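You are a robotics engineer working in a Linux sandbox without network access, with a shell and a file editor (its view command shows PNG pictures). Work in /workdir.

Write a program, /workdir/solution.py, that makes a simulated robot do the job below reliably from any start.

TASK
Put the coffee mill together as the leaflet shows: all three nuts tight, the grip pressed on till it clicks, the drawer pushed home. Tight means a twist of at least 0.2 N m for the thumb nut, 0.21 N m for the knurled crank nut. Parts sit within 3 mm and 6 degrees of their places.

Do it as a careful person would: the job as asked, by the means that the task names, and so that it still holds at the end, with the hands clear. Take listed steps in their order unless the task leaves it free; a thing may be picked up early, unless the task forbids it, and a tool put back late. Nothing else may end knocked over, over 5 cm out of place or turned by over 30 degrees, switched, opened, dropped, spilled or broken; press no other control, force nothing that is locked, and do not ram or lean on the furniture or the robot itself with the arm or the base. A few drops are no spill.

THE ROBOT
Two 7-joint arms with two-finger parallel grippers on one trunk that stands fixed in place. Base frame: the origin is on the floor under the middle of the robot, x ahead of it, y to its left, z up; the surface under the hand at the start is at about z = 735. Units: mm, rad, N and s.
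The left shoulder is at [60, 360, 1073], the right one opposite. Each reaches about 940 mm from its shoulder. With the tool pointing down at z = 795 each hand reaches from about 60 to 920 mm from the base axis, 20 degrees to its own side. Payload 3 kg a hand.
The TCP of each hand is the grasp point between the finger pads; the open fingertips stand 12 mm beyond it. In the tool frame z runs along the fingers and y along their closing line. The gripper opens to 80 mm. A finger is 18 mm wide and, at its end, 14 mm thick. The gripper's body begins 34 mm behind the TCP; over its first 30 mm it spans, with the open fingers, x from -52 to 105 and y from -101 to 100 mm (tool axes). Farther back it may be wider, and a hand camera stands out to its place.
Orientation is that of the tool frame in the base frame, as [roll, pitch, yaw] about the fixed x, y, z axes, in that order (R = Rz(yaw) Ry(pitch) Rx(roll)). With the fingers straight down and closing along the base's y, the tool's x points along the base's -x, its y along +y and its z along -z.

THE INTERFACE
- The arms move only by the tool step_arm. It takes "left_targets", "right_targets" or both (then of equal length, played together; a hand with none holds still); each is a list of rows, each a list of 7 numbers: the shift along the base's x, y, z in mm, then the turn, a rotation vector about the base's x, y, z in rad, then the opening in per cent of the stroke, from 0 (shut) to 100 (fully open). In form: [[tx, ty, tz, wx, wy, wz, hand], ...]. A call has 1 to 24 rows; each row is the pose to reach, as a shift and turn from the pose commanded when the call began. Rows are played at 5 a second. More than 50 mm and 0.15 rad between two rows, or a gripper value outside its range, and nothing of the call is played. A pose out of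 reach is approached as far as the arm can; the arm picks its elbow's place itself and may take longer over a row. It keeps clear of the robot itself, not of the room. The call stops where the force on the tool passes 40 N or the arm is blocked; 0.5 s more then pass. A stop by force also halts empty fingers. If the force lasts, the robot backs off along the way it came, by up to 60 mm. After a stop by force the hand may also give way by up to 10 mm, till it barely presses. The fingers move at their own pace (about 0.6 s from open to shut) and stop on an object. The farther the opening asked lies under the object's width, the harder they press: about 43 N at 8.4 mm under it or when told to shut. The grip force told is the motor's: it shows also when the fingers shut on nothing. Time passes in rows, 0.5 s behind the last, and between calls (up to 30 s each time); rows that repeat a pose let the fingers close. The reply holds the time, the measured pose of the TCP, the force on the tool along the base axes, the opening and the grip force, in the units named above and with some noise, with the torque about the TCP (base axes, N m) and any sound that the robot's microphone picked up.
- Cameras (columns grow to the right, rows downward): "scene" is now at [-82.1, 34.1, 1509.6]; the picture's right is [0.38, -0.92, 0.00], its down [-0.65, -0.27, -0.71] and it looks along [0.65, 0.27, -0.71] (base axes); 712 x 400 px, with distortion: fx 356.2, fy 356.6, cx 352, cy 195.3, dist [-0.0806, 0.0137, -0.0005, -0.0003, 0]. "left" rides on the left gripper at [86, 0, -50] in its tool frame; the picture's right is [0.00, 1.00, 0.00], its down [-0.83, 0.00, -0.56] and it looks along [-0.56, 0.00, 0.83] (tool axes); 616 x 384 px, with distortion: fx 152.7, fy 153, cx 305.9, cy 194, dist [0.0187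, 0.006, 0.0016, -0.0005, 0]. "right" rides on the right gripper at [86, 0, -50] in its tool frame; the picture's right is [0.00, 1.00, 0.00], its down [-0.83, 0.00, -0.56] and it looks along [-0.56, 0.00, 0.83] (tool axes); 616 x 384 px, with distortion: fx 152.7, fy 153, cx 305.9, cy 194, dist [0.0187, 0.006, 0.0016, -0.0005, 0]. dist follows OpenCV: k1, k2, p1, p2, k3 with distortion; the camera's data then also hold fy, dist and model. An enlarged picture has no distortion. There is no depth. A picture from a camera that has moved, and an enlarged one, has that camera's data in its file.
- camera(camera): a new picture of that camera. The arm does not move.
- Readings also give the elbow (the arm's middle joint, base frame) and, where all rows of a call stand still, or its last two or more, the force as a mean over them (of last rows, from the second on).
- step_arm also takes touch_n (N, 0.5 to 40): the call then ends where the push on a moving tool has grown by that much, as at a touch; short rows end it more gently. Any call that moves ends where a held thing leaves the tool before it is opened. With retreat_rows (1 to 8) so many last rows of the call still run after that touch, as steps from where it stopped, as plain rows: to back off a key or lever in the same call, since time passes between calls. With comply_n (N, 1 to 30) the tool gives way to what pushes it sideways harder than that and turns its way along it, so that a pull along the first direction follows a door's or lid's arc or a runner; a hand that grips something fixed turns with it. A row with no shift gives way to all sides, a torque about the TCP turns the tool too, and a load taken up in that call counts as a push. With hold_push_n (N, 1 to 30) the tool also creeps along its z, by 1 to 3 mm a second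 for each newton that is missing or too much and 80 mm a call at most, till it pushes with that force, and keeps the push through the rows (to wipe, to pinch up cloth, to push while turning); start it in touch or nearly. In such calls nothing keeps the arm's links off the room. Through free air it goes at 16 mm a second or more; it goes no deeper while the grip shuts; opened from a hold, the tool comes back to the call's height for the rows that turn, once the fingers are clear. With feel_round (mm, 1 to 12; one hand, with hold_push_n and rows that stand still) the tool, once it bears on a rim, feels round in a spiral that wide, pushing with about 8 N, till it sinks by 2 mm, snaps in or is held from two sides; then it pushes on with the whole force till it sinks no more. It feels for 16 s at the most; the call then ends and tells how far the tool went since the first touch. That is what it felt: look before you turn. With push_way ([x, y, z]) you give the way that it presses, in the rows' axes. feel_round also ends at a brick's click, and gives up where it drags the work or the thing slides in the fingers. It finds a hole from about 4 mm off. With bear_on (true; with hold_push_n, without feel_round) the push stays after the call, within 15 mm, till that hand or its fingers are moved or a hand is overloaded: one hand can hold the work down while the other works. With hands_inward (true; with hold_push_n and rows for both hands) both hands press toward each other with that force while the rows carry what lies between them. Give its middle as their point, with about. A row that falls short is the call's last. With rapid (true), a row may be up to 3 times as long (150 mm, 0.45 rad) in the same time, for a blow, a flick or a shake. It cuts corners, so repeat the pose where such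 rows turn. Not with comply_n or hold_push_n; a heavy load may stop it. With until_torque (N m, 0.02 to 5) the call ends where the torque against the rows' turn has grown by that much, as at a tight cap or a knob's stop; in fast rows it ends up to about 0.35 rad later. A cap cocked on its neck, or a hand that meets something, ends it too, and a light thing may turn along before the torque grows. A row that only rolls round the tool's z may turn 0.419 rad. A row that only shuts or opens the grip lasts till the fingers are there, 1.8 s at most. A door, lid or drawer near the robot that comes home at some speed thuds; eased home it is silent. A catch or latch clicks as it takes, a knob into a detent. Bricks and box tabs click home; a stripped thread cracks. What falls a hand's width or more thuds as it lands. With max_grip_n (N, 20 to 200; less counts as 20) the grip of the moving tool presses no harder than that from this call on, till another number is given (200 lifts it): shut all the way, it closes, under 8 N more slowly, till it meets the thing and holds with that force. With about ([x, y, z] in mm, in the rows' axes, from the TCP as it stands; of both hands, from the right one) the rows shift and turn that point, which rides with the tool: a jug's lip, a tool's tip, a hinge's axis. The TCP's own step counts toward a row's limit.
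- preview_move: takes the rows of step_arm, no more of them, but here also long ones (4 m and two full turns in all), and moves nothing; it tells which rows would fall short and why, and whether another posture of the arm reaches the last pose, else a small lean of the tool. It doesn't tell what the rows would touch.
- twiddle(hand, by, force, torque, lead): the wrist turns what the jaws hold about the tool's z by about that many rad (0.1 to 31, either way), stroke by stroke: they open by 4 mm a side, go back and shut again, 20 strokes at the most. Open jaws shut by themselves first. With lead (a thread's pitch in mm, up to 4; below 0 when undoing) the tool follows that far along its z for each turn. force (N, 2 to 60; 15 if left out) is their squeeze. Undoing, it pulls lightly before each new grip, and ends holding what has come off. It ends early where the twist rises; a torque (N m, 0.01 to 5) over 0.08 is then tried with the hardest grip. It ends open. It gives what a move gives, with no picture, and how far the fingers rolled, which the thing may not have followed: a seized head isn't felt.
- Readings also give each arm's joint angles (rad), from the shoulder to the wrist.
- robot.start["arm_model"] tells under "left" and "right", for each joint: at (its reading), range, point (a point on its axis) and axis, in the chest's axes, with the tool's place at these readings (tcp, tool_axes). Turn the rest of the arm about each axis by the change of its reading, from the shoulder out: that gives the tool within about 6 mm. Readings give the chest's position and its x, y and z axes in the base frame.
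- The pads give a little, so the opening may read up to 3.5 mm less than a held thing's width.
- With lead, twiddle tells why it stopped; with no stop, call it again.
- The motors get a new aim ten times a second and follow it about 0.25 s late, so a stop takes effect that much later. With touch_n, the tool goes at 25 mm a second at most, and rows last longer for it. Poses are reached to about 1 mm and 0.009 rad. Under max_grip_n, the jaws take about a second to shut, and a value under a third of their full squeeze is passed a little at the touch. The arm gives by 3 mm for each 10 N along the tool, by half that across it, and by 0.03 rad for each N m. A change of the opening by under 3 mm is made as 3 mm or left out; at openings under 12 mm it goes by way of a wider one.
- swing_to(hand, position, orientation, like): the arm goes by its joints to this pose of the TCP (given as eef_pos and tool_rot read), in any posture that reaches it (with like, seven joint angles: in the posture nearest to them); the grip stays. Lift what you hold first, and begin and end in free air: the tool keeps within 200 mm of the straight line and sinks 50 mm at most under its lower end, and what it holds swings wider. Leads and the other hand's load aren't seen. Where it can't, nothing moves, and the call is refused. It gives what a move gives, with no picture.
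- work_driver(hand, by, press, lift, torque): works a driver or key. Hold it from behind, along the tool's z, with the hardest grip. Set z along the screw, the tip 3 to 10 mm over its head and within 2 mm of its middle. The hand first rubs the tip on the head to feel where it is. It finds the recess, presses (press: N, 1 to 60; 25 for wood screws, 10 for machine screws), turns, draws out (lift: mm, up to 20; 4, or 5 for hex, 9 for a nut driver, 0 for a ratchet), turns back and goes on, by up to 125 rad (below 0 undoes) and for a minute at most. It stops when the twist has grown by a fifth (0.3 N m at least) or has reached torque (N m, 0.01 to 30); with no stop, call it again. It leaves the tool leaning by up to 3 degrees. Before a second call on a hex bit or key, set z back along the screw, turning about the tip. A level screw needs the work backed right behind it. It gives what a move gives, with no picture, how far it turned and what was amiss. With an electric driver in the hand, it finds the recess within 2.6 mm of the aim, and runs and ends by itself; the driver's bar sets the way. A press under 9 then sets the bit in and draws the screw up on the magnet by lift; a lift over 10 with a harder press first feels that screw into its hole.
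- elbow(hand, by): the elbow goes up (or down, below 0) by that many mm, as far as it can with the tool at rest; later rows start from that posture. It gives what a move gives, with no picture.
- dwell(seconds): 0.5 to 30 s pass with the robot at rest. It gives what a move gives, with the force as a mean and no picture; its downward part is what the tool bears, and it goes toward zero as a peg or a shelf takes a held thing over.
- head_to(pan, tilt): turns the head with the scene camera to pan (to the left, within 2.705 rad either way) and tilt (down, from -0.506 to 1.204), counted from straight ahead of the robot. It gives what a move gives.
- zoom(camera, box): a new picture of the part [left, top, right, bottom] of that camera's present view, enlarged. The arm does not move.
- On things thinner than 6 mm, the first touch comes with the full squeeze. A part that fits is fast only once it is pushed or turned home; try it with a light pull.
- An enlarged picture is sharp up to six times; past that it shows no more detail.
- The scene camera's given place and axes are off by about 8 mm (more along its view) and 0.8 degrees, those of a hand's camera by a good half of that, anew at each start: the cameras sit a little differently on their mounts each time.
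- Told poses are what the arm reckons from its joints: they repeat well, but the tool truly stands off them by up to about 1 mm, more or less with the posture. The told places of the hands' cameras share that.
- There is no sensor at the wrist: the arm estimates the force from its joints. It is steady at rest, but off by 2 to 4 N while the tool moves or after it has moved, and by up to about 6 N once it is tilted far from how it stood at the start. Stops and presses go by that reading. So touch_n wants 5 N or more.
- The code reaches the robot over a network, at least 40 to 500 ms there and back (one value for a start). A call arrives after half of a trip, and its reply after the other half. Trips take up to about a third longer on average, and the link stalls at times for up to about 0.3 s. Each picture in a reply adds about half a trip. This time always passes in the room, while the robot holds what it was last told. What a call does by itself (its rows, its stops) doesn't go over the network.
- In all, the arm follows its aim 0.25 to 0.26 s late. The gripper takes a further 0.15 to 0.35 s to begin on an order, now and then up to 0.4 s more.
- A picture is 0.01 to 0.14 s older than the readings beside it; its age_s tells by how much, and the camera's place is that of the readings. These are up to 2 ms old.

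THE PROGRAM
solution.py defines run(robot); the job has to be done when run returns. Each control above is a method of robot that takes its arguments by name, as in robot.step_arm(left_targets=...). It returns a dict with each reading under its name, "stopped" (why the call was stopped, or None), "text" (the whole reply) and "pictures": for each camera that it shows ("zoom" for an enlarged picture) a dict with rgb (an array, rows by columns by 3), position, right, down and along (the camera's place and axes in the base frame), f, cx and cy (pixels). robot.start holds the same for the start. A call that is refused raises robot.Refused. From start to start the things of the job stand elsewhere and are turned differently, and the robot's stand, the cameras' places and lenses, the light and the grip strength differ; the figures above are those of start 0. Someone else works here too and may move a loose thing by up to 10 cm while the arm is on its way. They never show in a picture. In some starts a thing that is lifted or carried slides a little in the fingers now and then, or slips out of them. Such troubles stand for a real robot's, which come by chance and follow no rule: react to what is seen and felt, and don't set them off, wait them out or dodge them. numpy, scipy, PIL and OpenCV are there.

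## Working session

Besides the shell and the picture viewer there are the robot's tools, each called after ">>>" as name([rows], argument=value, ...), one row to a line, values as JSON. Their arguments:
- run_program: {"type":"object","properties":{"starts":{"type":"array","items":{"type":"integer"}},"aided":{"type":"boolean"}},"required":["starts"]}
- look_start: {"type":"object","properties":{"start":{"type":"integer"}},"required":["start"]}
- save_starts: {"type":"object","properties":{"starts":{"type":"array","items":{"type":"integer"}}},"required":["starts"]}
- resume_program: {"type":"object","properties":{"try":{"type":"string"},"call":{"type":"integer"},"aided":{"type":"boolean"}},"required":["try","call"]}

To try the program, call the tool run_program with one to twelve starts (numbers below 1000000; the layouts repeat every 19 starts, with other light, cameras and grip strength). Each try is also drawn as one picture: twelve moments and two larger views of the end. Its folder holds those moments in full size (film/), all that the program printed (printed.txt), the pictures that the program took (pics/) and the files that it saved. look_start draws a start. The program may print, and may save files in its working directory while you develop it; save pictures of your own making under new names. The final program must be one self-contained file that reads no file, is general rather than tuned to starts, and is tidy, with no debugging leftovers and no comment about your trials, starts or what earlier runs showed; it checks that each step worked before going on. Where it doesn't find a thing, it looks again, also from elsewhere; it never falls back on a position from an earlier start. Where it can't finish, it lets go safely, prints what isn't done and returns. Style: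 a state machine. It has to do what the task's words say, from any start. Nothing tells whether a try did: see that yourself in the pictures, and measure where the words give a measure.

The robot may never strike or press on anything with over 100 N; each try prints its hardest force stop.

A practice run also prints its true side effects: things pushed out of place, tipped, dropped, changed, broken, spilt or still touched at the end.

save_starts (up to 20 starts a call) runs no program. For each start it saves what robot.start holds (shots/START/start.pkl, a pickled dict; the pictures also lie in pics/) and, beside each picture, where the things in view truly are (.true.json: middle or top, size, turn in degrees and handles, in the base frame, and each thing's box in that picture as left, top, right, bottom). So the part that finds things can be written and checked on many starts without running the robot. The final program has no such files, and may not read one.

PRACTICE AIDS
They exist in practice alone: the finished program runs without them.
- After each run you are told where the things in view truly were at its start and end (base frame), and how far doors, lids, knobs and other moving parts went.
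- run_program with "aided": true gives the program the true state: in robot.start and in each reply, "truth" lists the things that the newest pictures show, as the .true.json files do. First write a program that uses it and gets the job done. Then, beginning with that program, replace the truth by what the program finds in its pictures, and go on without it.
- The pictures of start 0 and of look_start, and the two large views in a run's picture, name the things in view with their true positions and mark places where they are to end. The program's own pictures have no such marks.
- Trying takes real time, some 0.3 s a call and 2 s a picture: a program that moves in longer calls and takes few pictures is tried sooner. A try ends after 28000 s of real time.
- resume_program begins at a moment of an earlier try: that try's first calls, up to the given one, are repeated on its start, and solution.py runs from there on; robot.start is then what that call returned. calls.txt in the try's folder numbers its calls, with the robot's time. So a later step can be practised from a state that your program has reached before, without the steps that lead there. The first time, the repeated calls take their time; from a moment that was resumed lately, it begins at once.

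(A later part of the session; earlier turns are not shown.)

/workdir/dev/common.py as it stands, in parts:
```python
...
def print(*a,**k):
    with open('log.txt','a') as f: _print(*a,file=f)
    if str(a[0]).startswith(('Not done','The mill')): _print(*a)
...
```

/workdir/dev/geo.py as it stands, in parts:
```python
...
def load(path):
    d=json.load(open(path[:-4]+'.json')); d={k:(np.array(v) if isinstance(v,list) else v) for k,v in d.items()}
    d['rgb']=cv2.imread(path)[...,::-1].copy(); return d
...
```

View /tmp/rec.png

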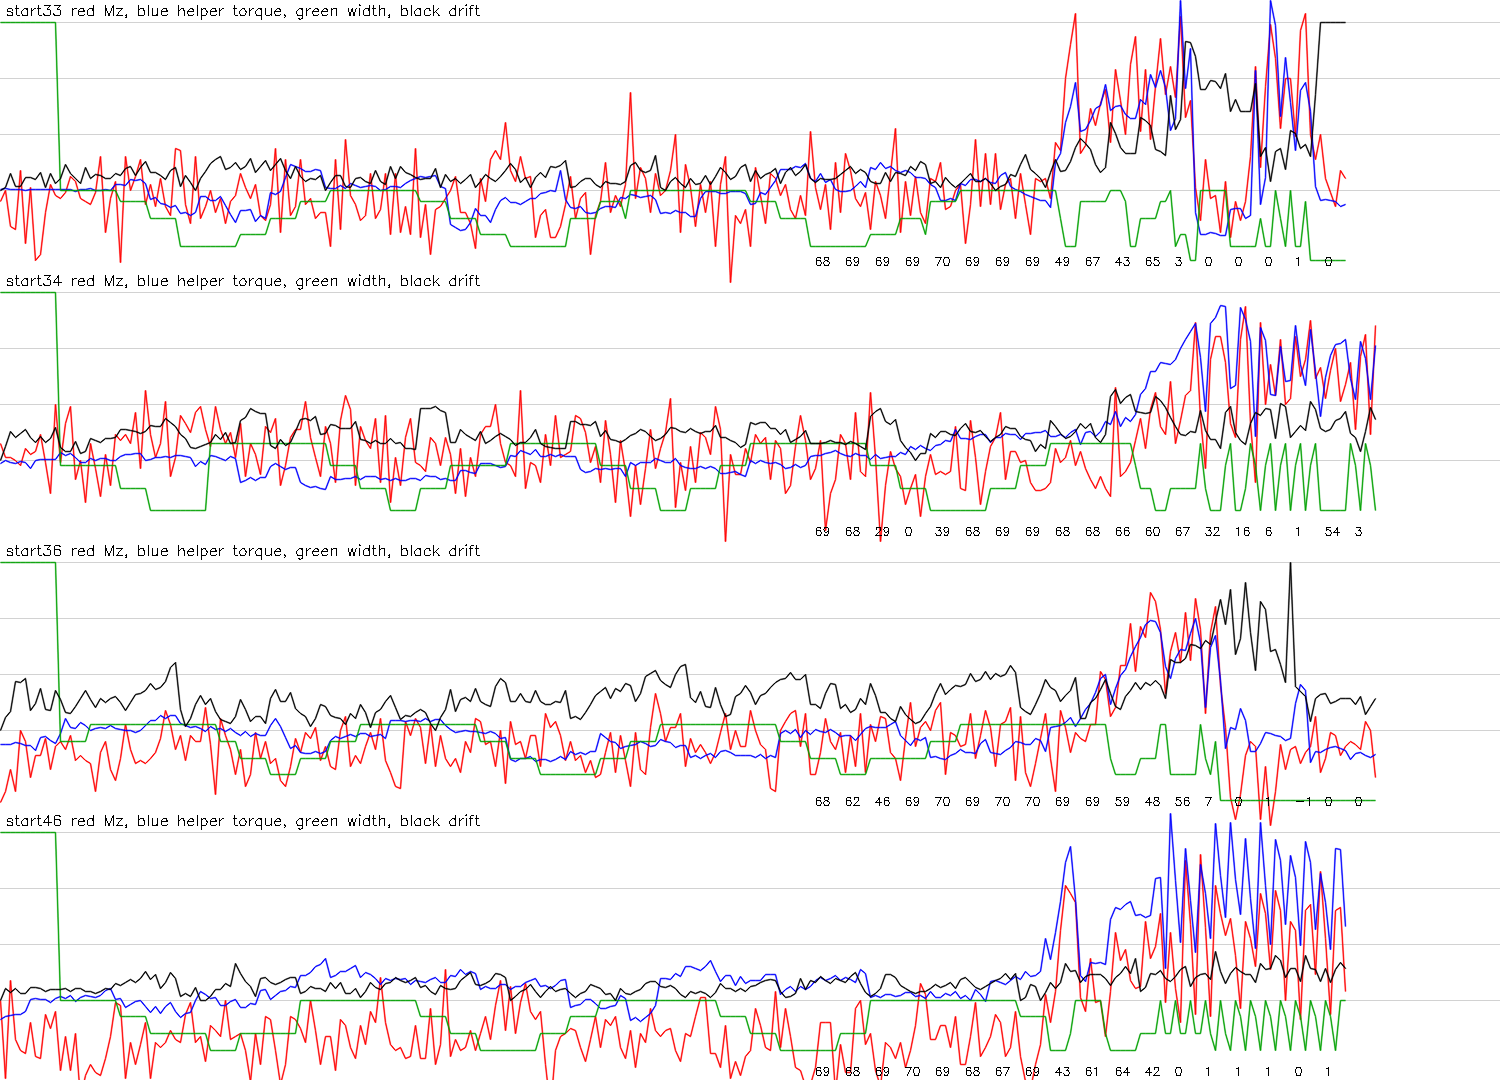

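```bash
cd /workdir
for d in runs/04[14]_start* runs/053_*; do a=$(grep -A1 'inspect crank' $d/log.txt | grep -v "^--" | tail -2 | sed -E 's/.*inspect crank/ /; s/ case.*//' | tr '\n' ' '); b=$(grep -A1 'inspect knurled' $d/log.txt | tail -2 | sed -E 's/.*inspect knurled//; s/yaw.*//; s/case.*crank/crank/' | tr '\n' ' '); echo "${d:5} $a || $b" | tr -s ' '; done
```

```text
041_start27 0.90 [ 0.12 0.1 -0.7 ] yaw -0.23 tilt [1.06 3.66] TRUE [([524.0, 439.0, 902.0], 0.0, 4)] || 0.70 [-0.07 -0.6 1.54] TRUE [([484.0, 436.0, 913.0], 136.0, 1)] crank [([468.0, 400.0, 904.0], -114.0, 1)] 
041_start28 0.78 [-0.69 0.5 0.33] yaw 0.54 tilt [0.32 3.82] TRUE [([619.0, 411.0, 902.0], 33.0, 4)] || 0.71 [ 0.56 -1.02 2. ] TRUE [([586.0, 386.0, 913.0], 100.0, 1)] crank [([569.0, 351.0, 903.0], -116.0, 2)] 
041_start29 0.86 [-0.57 0.15 0.27] yaw -0.71 tilt [0.78 3.95] TRUE [([660.0, 332.0, 902.0], -166.0, 4)] || 0.60 [ 0.35 -0.24 1.01] TRUE [([698.0, 341.0, 913.0], -49.0, 0)] crank [([676.0, 308.0, 904.0], -125.0, 0)] 
041_start30 || 
041_start31 || 
041_start32 || 
041_start33 || 
041_start34 0.78 [-0.04 -0.2 -1.82] yaw -3.57 tilt [0.65 3.17] TRUE [([628.0, 389.0, 902.0], -172.0, 4)] || 0.67 [ 0.55 -0.77 0.85] TRUE [([667.0, 393.0, 913.0], -15.0, 1)] crank [([645.0, 360.0, 904.0], -124.0, 1)] 
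041_start35 0.87 [-0.49 -0.47 -0.66] yaw 0.59 tilt [-2.38 3.4 ] TRUE [([659.0, 413.0, 902.0], -82.0, 5)] || 0.58 [0.5 0.13 0.31] TRUE [([653.0, 452.0, 913.0], 41.0, 1)] crank [([637.0, 416.0, 904.0], -113.0, 1)] 
041_start36 0.82 [-0.71 -0.52 0.37] yaw -0.57 tilt [-0.33 3.76] TRUE [([705.0, -130.0, 902.0], -16.0, 4)] || 0.59 [-1.02 -0.21 1.42] TRUE [([665.0, -119.0, 913.0], 177.0, 0)] crank [([629.0, -102.0, 904.0], 155.0, 0)] 
041_start37 0.88 [-0.24 0.25 -0.57] yaw 0.25 tilt [0.78 3.29] TRUE [([793.0, 179.0, 902.0], -24.0, 4)] || 0.69 [-0.49 0.46 2.03] TRUE [([754.0, 193.0, 913.0], -59.0, 1)] crank [([728.0, 164.0, 904.0], -133.0, 1)] 
041_start45 0.88 [-0.08 -0.13 -0.6 ] yaw 0.46 tilt [1.2 3.7] TRUE [([662.0, 370.0, 902.0], 2.0, 5)] || 0.73 [ 0.01 -0.61 1.65] TRUE [([623.0, 368.0, 913.0], 132.0, 1)] crank [([599.0, 336.0, 904.0], -126.0, 1)] 
044_start30 || 
044_start31 0.88 [-0.39 0.17 -0.05] yaw 0.27 tilt [-1.18 3.48] TRUE [([674.0, 348.0, 902.0], -37.0, 4)] || 
044_start33 0.91 [-0.3 -0.07 -0.15] yaw 2.33 tilt [-0.61 3.85] TRUE [([655.0, 409.0, 902.0], 2.0, 4)] || 0.58 [-0.52 0.85 2.39] TRUE [([613.0, 406.0, 913.0], 5.0, 1)] crank [([589.0, 374.0, 904.0], -127.0, 1)] 
044_start38 0.75 [-0.55 0.34 -0.27] yaw 3.35 tilt [0.87 3.9 ] TRUE [([506.0, 467.0, 902.0], -180.0, 4)] || 0.68 [ 0.46 -0.36 0.59] TRUE [([546.0, 466.0, 913.0], -73.0, 1)] crank [([533.0, 429.0, 904.0], -109.0, 1)] 
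044_start39 0.68 [-1.02 -0.48 0.09] yaw 0.23 tilt [0.69 3.45] TRUE [([776.0, 249.0, 902.0], -106.0, 4)] || 0.52 [0.15 0.65 0.45] TRUE [([787.0, 287.0, 913.0], 44.0, 0)] crank [([764.0, 255.0, 904.0], -125.0, 0)] 
044_start40 0.79 [-0.07 -0.08 -0.68] yaw 0.18 tilt [0.81 3.56] TRUE [([588.0, 299.0, 902.0], -160.0, 4)] || 0.60 [ 0.69 -0.46 0.05] TRUE [([626.0, 311.0, 913.0], -56.0, 0)] crank [([605.0, 278.0, 904.0], -122.0, 0)] 
044_start41 0.54 [ 0.11 0.75 -3.43] yaw -5.81 tilt [-0.52 8.45] TRUE [([755.0, 296.0, 901.0], -109.0, 8)] || 0.67 [ 0.41 -0.43 -1.09] TRUE [([767.0, 333.0, 913.0], 34.0, 0)] crank [([743.0, 302.0, 904.0], -127.0, 0)] 
044_start42 0.84 [-0.82 -0. 0.12] yaw -0.67 tilt [1.27 3.75] TRUE [([706.0, 399.0, 902.0], 19.0, 4)] || 0.78 [ 0.2 -0.43 2.09] TRUE [([668.0, 385.0, 913.0], 6.0, 1)] crank [([647.0, 352.0, 904.0], -123.0, 1)] 
044_start43 0.89 [-0.16 -0.62 -0.83] yaw -3.18 tilt [0.2 3.32] TRUE [([681.0, 348.0, 902.0], -94.0, 4)] || 0.70 [ 0.25 -0.13 1.36] TRUE [([683.0, 386.0, 913.0], 160.0, 1)] crank [([666.0, 351.0, 904.0], -115.0, 1)] 
044_start44 0.82 [-0.24 0.09 0.25] yaw 2.06 tilt [1.18 3.95] TRUE [([575.0, 414.0, 902.0], -173.0, 4)] || 0.63 [0.13 0.32 1.63] TRUE [([614.0, 417.0, 913.0], -128.0, 1)] crank [([596.0, 383.0, 904.0], -118.0, 1)] 
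044_start46 0.84 [-0.56 -0.01 -0.44] yaw 3.10 tilt [-0.17 3.47] TRUE [([521.0, 444.0, 902.0], 7.0, 4)] || 0.70 [0.17 0.27 1.44] TRUE [([482.0, 438.0, 913.0], -26.0, 1)] crank [([467.0, 401.0, 904.0], -112.0, 1)] 
044_start47 0.69 [-0.52 -0.08 -0.12] yaw 1.94 tilt [-0.23 3.74] TRUE [([617.0, 413.0, 902.0], 29.0, 4)] || 0.65 [ 0.44 -0.05 1.23] TRUE [([582.0, 393.0, 913.0], -40.0, 1)] crank [([566.0, 357.0, 904.0], -114.0, 1)] 
053_start28 || 
053_start33 0.75 [-0.56 -0.22 -0.15] yaw 1.86 tilt [-1.07 3.84] TRUE [([654.0, 420.0, 901.0], 14.0, 8)] || 0.52 [-0.16 -1.2 -0.71] stroke 0 turned 0.0 [-0.03, -0.01, 0.05, 0.03, -0.03, -0.04, 0.08, 0.09, -0.16, -0.08, -0.03, 0.0, -0.04, 0.12, 0.09, -0.27, 0.07, -0.12] 
053_start34 0.82 [-0.66 0.66 0.12] yaw 0.56 tilt [0.32 3.77] TRUE [([628.0, 389.0, 902.0], -172.0, 4)] || 0.74 [ 0.61 -1.13 0.75] TRUE [([668.0, 393.0, 913.0], -54.0, 1)] crank [([651.0, 357.0, 904.0], -114.0, 1)] 
053_start36 0.88 [-0.49 -0.28 -0.1 ] yaw -0.27 tilt [1.17 3.7 ] TRUE [([703.0, -130.0, 902.0], -17.0, 4)] || 0.68 [0.1 1.43 0.62] stroke 0 turned 18.0 [-0.04, -0.07, -0.02, -0.11, -0.09, -0.11, -0.23, -0.12, 0.01, 0.25, 0.3, 0.39] 
053_start43 || 
053_start46 0.86 [-0.16 -0.11 -0.76] yaw -0.83 tilt [1.14 3.53] TRUE [([523.0, 437.0, 902.0], -3.0, 5)] || 0.71 [ 0.27 -0.56 1.63] TRUE [([483.0, 437.0, 913.0], -52.0, 1)] crank [([474.0, 399.0, 904.0], -104.0, 1)] 
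```

```bash
cd /workdir && python3 - <<'E'
import pickle,numpy as np
np.set_printoptions(precision=2,suppress=True,linewidth=200)
for n in (46,33):
    R=pickle.load(open(f'runs/053_start{n}/rec.pkl','rb'))
    cut=[k for k,r in enumerate(R) if r['tag']=='truth' and r['s']==-3]
    R=R[:cut[1]] if len(cut)>1 else R
    S=[r for r in R if r['tag']=='step']
    rad=S[0]['hT'][:2,3]-S[0]['T'][:2,3]; rad/=np.linalg.norm(rad); tan=np.array([rad[1],-rad[0]])
    B=np.array([[*rad,0],[*tan,0],[0,0,1]])
    z=np.median([r['hF'] for r in S[150:190]],0)
    print(n)
    for r in R:
        if r['s']>=(32 if n==46 else 36) and r['s']<=37:
            if r['tag']=='truth': print('   truth',r['y'],r['z'][0][0])
            else: print(r['n'],r['tag'][:2],r['s'],'M',r['M'][2],'F',B@r['F'],'w',r['w'],'p',B@(r['T'][:3,3]-S[0]['T'][:3,3]),'hF',B@(np.array(r['hF'])-z))
E
ls runs/053_start46/pics | tail -32 | tr '\n' ' '
```

```text
46
718 ba 32 M -0.21 F [-4.08  1.28  0.6 ] w 40.9 p [ 0.05  0.09 -4.4 ] hF [ 1.16 -0.05  0.7 ]
719 gr 32 M -0.21 F [-3.9   1.41  0.4 ] w 28.7 p [ 0.09  0.18 -4.5 ] hF [1.26 0.12 0.4 ]
720 st 32 M -0.2 F [-3.25  0.49  1.7 ] w 28.7 p [ 0.   0.  -4.6] hF [1.53 0.2  0.4 ]
721 st 32 M -0.29 F [-2.51 -0.02  0.1 ] w 28.7 p [-0.05 -0.09 -4.6 ] hF [1.36 0.52 0.7 ]
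722 st 32 M -0.32 F [-3.01  1.16  1.4 ] w 28.7 p [ 0.54  0.16 -4.6 ] hF [1.49 0.34 0.5 ]
723 st 32 M -0.23 F [-3.04 -1.66  0.6 ] w 28.7 p [ 0.44 -0.24 -4.7 ] hF [1.04 0.35 0.7 ]
724 st 32 M -0.16 F [-4.84 -2.06  0.3 ] w 28.7 p [ 0.   0.  -4.7] hF [0.46 0.55 0.5 ]
725 st 32 M 0.02 F [-0.69 -2.13  2.2 ] w 28.7 p [ 0.08 -0.27 -4.7 ] hF [-0.17  1.91  1.  ]
726 op 32 M -0.12 F [-1.07  0.12  1.5 ] w 40.9 p [ 0.08 -0.27 -4.7 ] hF [ 0.13 -0.29  0.5 ]
   truth {'case': [2.0], 'spindle': [158.0], 'crank': [-103.0], 'knurled': [163.0]} [483.0, 437.0, 913.0]
728 ba 33 M -0.12 F [-1.53  1.16  2.7 ] w 40.9 p [-0.12  0.41 -4.8 ] hF [-0.52 -0.86  0.1 ]
729 gr 33 M -0.1 F [-1.32  0.93  3.  ] w 28.4 p [-0.12  0.41 -4.7 ] hF [-0.69 -0.76  0.  ]
730 st 33 M -0.08 F [-2.81 -1.22  1.9 ] w 28.1 p [-0.58  0.19 -4.9 ] hF [-0.87  1.03 -0.4 ]
731 st 33 M 0.03 F [-5.07 -2.05  0.4 ] w 28.1 p [-0.31  0.28 -4.8 ] hF [ 0.42  2.16 -0.7 ]
732 st 33 M 0.25 F [-6.3  -3.09  0.4 ] w 28.1 p [-0.37 -0.48 -4.8 ] hF [ 0.9   3.49 -1.1 ]
733 st 33 M 0.41 F [-5.96 -3.5   1.2 ] w 28.1 p [-0.79 -1.05 -4.6 ] hF [ 1.44  5.13 -0.2 ]
734 st 33 M 0.38 F [-3.49 -4.82  0.6 ] w 28.4 p [-0.65 -0.79 -4.5 ] hF [-0.02  5.79  0.  ]
735 st 33 M 0.35 F [-2.9  -2.87  1.4 ] w 29.0 p [ 0.74 -0.74 -4.5 ] hF [-1.78  3.56  0.5 ]
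736 op 33 M 0.0 F [-3.15  0.89  2.2 ] w 41.2 p [ 0.33  0.62 -4.7 ] hF [-0.12 -0.96 -0.1 ]
   truth {'case': [2.0], 'spindle': [158.0], 'crank': [-103.0], 'knurled': [120.0]} [483.0, 437.0, 913.0]
738 ba 34 M 0.1 F [-2.45  0.29  1.8 ] w 41.2 p [-0.49 -0.08 -4.4 ] hF [-0.38 -0.82  0.  ]
739 gr 34 M 0.13 F [-1.68  0.67  2.4 ] w 29.0 p [-0.4  0.1 -4.5] hF [-0.16 -0.82 -0.2 ]
740 st 34 M 0.01 F [-3.4  0.   1.7] w 29.0 p [-0.59 -0.25 -4.6 ] hF [-0.08  0.38 -0.5 ]
741 st 34 M -0.04 F [-1.72  0.81  1.7 ] w 29.0 p [-0.64 -0.56 -4.6 ] hF [ 0.23  0.11 -1.1 ]
742 st 34 M 0.15 F [-2.05  0.19  2.1 ] w 29.0 p [-0.51 -0.75 -4.6 ] hF [ 0.43  0.91 -1.  ]
743 st 34 M -0.01 F [-0.24 -0.66  0.2 ] w 29.0 p [-0.42 -0.79 -4.6 ] hF [ 0.52  0.86 -1.2 ]
744 st 34 M 0.0 F [-1.7  -1.47  1.5 ] w 29.0 p [-0.25 -0.89 -4.6 ] hF [ 0.2   0.91 -1.3 ]
745 st 34 M -0.13 F [-0.35  0.19 -1.3 ] w 28.4 p [-0.07 -0.76 -4.6 ] hF [-0.29  0.84 -0.4 ]
746 op 34 M -0.35 F [-1.6   1.88  0.1 ] w 41.2 p [-0.58  0.19 -4.5 ] hF [ 0.03 -0.47 -1.1 ]
   truth {'case': [2.0], 'spindle': [159.0], 'crank': [-102.0], 'knurled': [60.0]} [483.0, 437.0, 913.0]
748 ba 35 M -0.17 F [-2.36  1.94  1.  ] w 41.2 p [-0.19 -0.35 -4.7 ] hF [-0.1  -0.51 -0.9 ]
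749 gr 35 M -0.21 F [-1.34  3.21  0.8 ] w 28.1 p [-0.05 -0.09 -4.8 ] hF [ 0.03 -0.47 -0.9 ]
750 st 35 M 0.03 F [-2.7 -0.6  0.8] w 28.1 p [-0.32 -0.39 -5.  ] hF [1.06 2.72 0.1 ]
751 st 35 M 0.24 F [-4.34 -1.76  1.3 ] w 28.1 p [-0.38 -0.71 -5.  ] hF [ 1.79  3.24 -0.8 ]
752 st 35 M 0.14 F [-4.31 -0.42  1.5 ] w 28.1 p [-0.16 -0.94 -5.  ] hF [ 1.74  3.15 -0.8 ]
753 st 35 M 0.18 F [-4.32 -2.56  1.6 ] w 28.1 p [-0.08 -1.21 -5.1 ] hF [ 1.97  3.37 -0.8 ]
754 st 35 M 0.07 F [-3.45 -1.78  1.3 ] w 28.1 p [-0.16 -0.94 -5.2 ] hF [ 1.13  3.48 -0.7 ]
755 st 35 M 0.04 F [-4.46 -2.61  1.2 ] w 28.1 p [ 0.36 -1.44 -5.2 ] hF [ 1.6   2.89 -1.1 ]
756 op 35 M -0.25 F [-2.9  0.3  0.8] w 41.2 p [-0.24 -0.66 -5.2 ] hF [ 0.13 -0.29  0.6 ]
   truth {'case': [2.0], 'spindle': [157.0], 'crank': [-104.0], 'knurled': [-6.0]} [483.0, 437.0, 913.0]
758 ba 36 M -0.13 F [-2.43  1.19  0.8 ] w 41.2 p [ 0.22 -0.01 -4.8 ] hF [ 0.3  -0.39  0.5 ]
759 gr 36 M -0.13 F [-2.3  1.   0.8] w 28.4 p [ 0.18  0.13 -4.8 ] hF [ 0.3  -0.61  0.3 ]
760 st 36 M 0.05 F [-2.24 -0.16  1.  ] w 28.4 p [-0.05 -0.31 -5.1 ] hF [0.84 2.95 0.5 ]
761 st 36 M 0.28 F [-5.21 -0.84  0.8 ] w 28.4 p [-0.01 -0.45 -5.1 ] hF [2.   2.79 0.  ]
762 st 36 M 0.15 F [-5.1  -1.69  1.5 ] w 28.4 p [ 0.06 -0.94 -5.1 ] hF [ 2.63  2.9  -0.2 ]
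763 st 36 M 0.19 F [-3.12 -2.64  1.2 ] w 28.4 p [-0.02 -0.89 -5.1 ] hF [ 1.2   4.46 -0.1 ]
764 st 36 M 0.31 F [-2.36 -4.41  0.6 ] w 29.0 p [ 0.24 -1.04 -5.  ] hF [0.08 4.49 0.3 ]
765 st 36 M -0.01 F [-3.31 -1.52  0.9 ] w 28.4 p [ 0.48 -0.59 -4.9 ] hF [ 0.06  0.65 -1.2 ]
766 op 36 M -0.13 F [-3.31  0.18  1.2 ] w 41.2 p [-0.09  0.05 -4.9 ] hF [-0.86 -0.22  0.  ]
   truth {'case': [2.0], 'spindle': [157.0], 'crank': [-103.0], 'knurled': [-47.0]} [483.0, 437.0, 913.0]
768 ba 37 M -0.28 F [-4.09  1.05  0.8 ] w 41.2 p [ 0.27  0.08 -4.9 ] hF [-0.9  -0.31 -0.1 ]
769 gr 37 M -0.28 F [-3.66  1.85  0.8 ] w 28.1 p [ 0.32  0.17 -4.9 ] hF [-0.9  -0.31 -0.1 ]
770 st 37 M 0.24 F [-5.04 -1.16  3.  ] w 28.4 p [-0.67  0.02 -5.1 ] hF [ 2.08  7.17 -0.5 ]
771 st 37 M 0.04 F [-5.21 -0.62  2.9 ] w 29.0 p [-0.2 -0.8 -5. ] hF [ 0.79  4.34 -1.2 ]
772 st 37 M -0.08 F [-3.55  0.99  1.5 ] w 28.4 p [ 0.97 -0.52 -4.8 ] hF [ 1.21  1.73 -1.4 ]
773 st 37 M 0.5 F [-5.24 -6.61  1.2 ] w 28.4 p [-0.48 -1.11 -5.  ] hF [ 1.63  5.7  -0.8 ]
774 st 37 M 0.27 F [-1.91 -4.2   1.4 ] w 29.0 p [ 0.08 -0.49 -4.7 ] hF [-0.89  3.54  0.4 ]
775 st 37 M -0.05 F [-1.97 -0.08  3.3 ] w 28.4 p [ 0.75 -0.29 -4.6 ] hF [-0.59  1.34  0.3 ]
776 op 37 M -0.18 F [-1.79  1.53  2.8 ] w 41.2 p [ 0.49  0.08 -4.6 ] hF [-0.66 -1.35 -0.4 ]
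   truth {'case': [2.0], 'spindle': [157.0], 'crank': [-103.0], 'knurled': [-47.0]} [483.0, 437.0, 913.0]
33
803 ba 36 M 0.0 F [-0.86 -0.86  0.7 ] w 41.0 p [-0.77  3.38 -4.2 ] hF [-0.12  0.09 -1.2 ]
804 gr 36 M -0.01 F [-0.44 -0.79  0.8 ] w 28.5 p [-0.71  3.47 -4.  ] hF [-0.12  0.09 -1.2 ]
805 st 36 M 0.21 F [-2.24 -3.81  0.6 ] w 28.5 p [-1.62  2.03 -4.3 ] hF [ 0.49  3.34 -0.4 ]
806 st 36 M 0.43 F [-3.49 -4.51  0.1 ] w 28.5 p [-1.6   1.89 -4.2 ] hF [ 0.96  3.13 -0.4 ]
807 st 36 M 0.18 F [-5.39 -7.33  0.2 ] w 28.5 p [-1.87  1.34 -4.5 ] hF [ 0.25  4.38 -0.1 ]
808 st 36 M 0.37 F [ -4.34 -10.67   0.2 ] w 28.5 p [-1.41  0.27 -4.2 ] hF [ 0.12  3.85 -0.4 ]
809 st 36 M 0.54 F [ -4.05 -10.27  -0.4 ] w 28.8 p [-1.29 -0.43 -4.2 ] hF [-0.99  4.53 -0.6 ]
810 st 36 M 0.34 F [ -3.37 -13.09   0.5 ] w 28.8 p [-1.15 -0.4  -4.1 ] hF [-0.38  3.84 -0.8 ]
811 op 36 M -0.06 F [-1.14 -1.76  0.3 ] w 41.8 p [-0.83 -1.5  -4.5 ] hF [-2.05  0.49 -1.  ]
   truth {'case': [-2.0], 'spindle': [149.0], 'crank': [-111.0], 'knurled': [175.0]} [615.0, 408.0, 913.0]
813 ba 37 M -0.14 F [-1.65 -1.27  1.  ] w 41.8 p [ 0.29  4.35 -4.4 ] hF [-2.07  0.63 -1.  ]
814 gr 37 M -0.15 F [-3.94 -4.8   0.3 ] w 29.0 p [-0.26  3.76 -4.2 ] hF [-1.86  1.09 -0.6 ]
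815 st 37 M 0.44 F [-6.96 -6.08  0.5 ] w 29.0 p [-1.36  3.07 -4.4 ] hF [ 0.78  2.03 -1.4 ]
816 st 37 M 0.33 F [-5.45 -9.13  1.  ] w 28.0 p [-0.76  2.02 -4.  ] hF [ 0.77  2.53 -1.6 ]
817 st 37 M 0.62 F [ -6.85 -11.08  -0.1 ] w 28.2 p [-2.09  1.38 -3.5 ] hF [ 2.89  7.53 -0.3 ]
818 st 37 M 0.26 F [-12.71  -7.24   1.  ] w 28.2 p [-4.07  3.42 -2.  ] hF [ 4.5   3.78 -1.4 ]
819 st 37 M 0.32 F [-13.87  -8.51   1.  ] w 27.5 p [-4.9   1.92 -1.6 ] hF [ 6.45  5.46 -1.1 ]
820 st 37 M 0.01 F [-5.44 -4.83  0.  ] w 0.0 p [-4.23  2.17 -1.2 ] hF [-0.09 -1.41 -0.4 ]
821 op 37 M -0.04 F [-0.93 -1.3   0.1 ] w 41.5 p [-3.79  2.6  -0.9 ] hF [-0.55 -1.7  -0.5 ]
   truth {'case': [3.0], 'spindle': [-131.0], 'crank': [-30.0], 'knurled': [-107.0]} [608.0, 413.0, 913.0]
779_zoom.json 779_zoom.png 789_zoom.json 789_zoom.png 800_zoom.json 800_zoom.png 810_zoom.json 810_zoom.png 820_zoom.json 820_zoom.png 830_zoom.json 830_zoom.png 840_zoom.json 840_zoom.png 850_zoom.json 850_zoom.png 860_zoom.json 860_zoom.png 871_zoom.json 871_zoom.png 881_zoom.json 881_zoom.png 885_zoom.json 885_zoom.png 886_zoom.json 886_zoom.png 887_zoom.json 887_zoom.png 888_zoom.json 888_zoom.png 896_zoom.json 896_zoom.png 
```

```bash
cd /workdir && wc -l src/*.py && ls dev runs | head -150
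```

```text
   221 src/a_geom.py
    81 src/b_parts.py
   175 src/c_see.py
   279 src/c_zfind.py
   194 src/d_arm.py
    66 src/e_plan.py
   105 src/f_parts.py
   806 src/g_job.py
   189 src/h_states.py
  2116 total
dev:
aid.py
base.py
bundle.py
casefront.pkl
common.py
drop.py
drop2.py
dropstat.py
e1.py
e10.py
e11.py
e12.py
e13.py
e14.py
e15.py
e16.py
e17.py
e18.py
e19.py
e2.py
e3.py
e4.py
e5.py
e6.py
e7.py
e8.py
e9.py
e_crank.py
e_elbow.py
e_help.py
e_meas.py
e_meas2.py
e_meas3.py
e_ratchet.py
eng.py
fitdims.py
found0.pkl
found1.pkl
found10.pkl
found11.pkl
found12.pkl
found13.pkl
found14.pkl
found15.pkl
found16.pkl
found17.pkl
found18.pkl
found2.pkl
found3.pkl
found4.pkl
found5.pkl
found6.pkl
found7.pkl
found8.pkl
found9.pkl
geo.py
got0.pkl
got1.pkl
got10.pkl
got11.pkl
got12.pkl
got13.pkl
got14.pkl
got15.pkl
got16.pkl
got17.pkl
got18.pkl
got2.pkl
got3.pkl
got4.pkl
got5.pkl
got6.pkl
got7.pkl
got8.pkl
got9.pkl
grid.py
lib0.py
meas.py
s1.py
sub.py
t_case.py
t_case2.py
t_case3.py
t_crank.py
t_drawer.py
t_end.py
t_face.py
t_find.py
t_helper.py
t_ident.py
t_ident2.py
t_leaf.py
t_lean.py
t_path.py
t_plan.py
t_plan2.py
t_plan3.py
t_rec.py
t_reg.py
t_show.py
t_spot.py
t_spot2.py
t_swivel.py
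t_tint.py
t_tip.py
t_tip2.py
t_tip3.py
t_tip4.py
t_top.py
trace.py
tri.py

runs:
002_start1
003_start1
004_start1
005_start1
006_start0
007_start2
008_start2
009_start2
010_start2
011_start2
012_start2
013_start2
014_start2
015_start2
016_start2
017_start2
018_start0
018_start1
018_start17
018_start2
018_start3
019_start0
019_start1
019_start10
019_start11
019_start2
019_start3
019_start4
019_start5
019_start6
019_start7
019_start8
019_start9
020_start12
020_start13
020_start14
```

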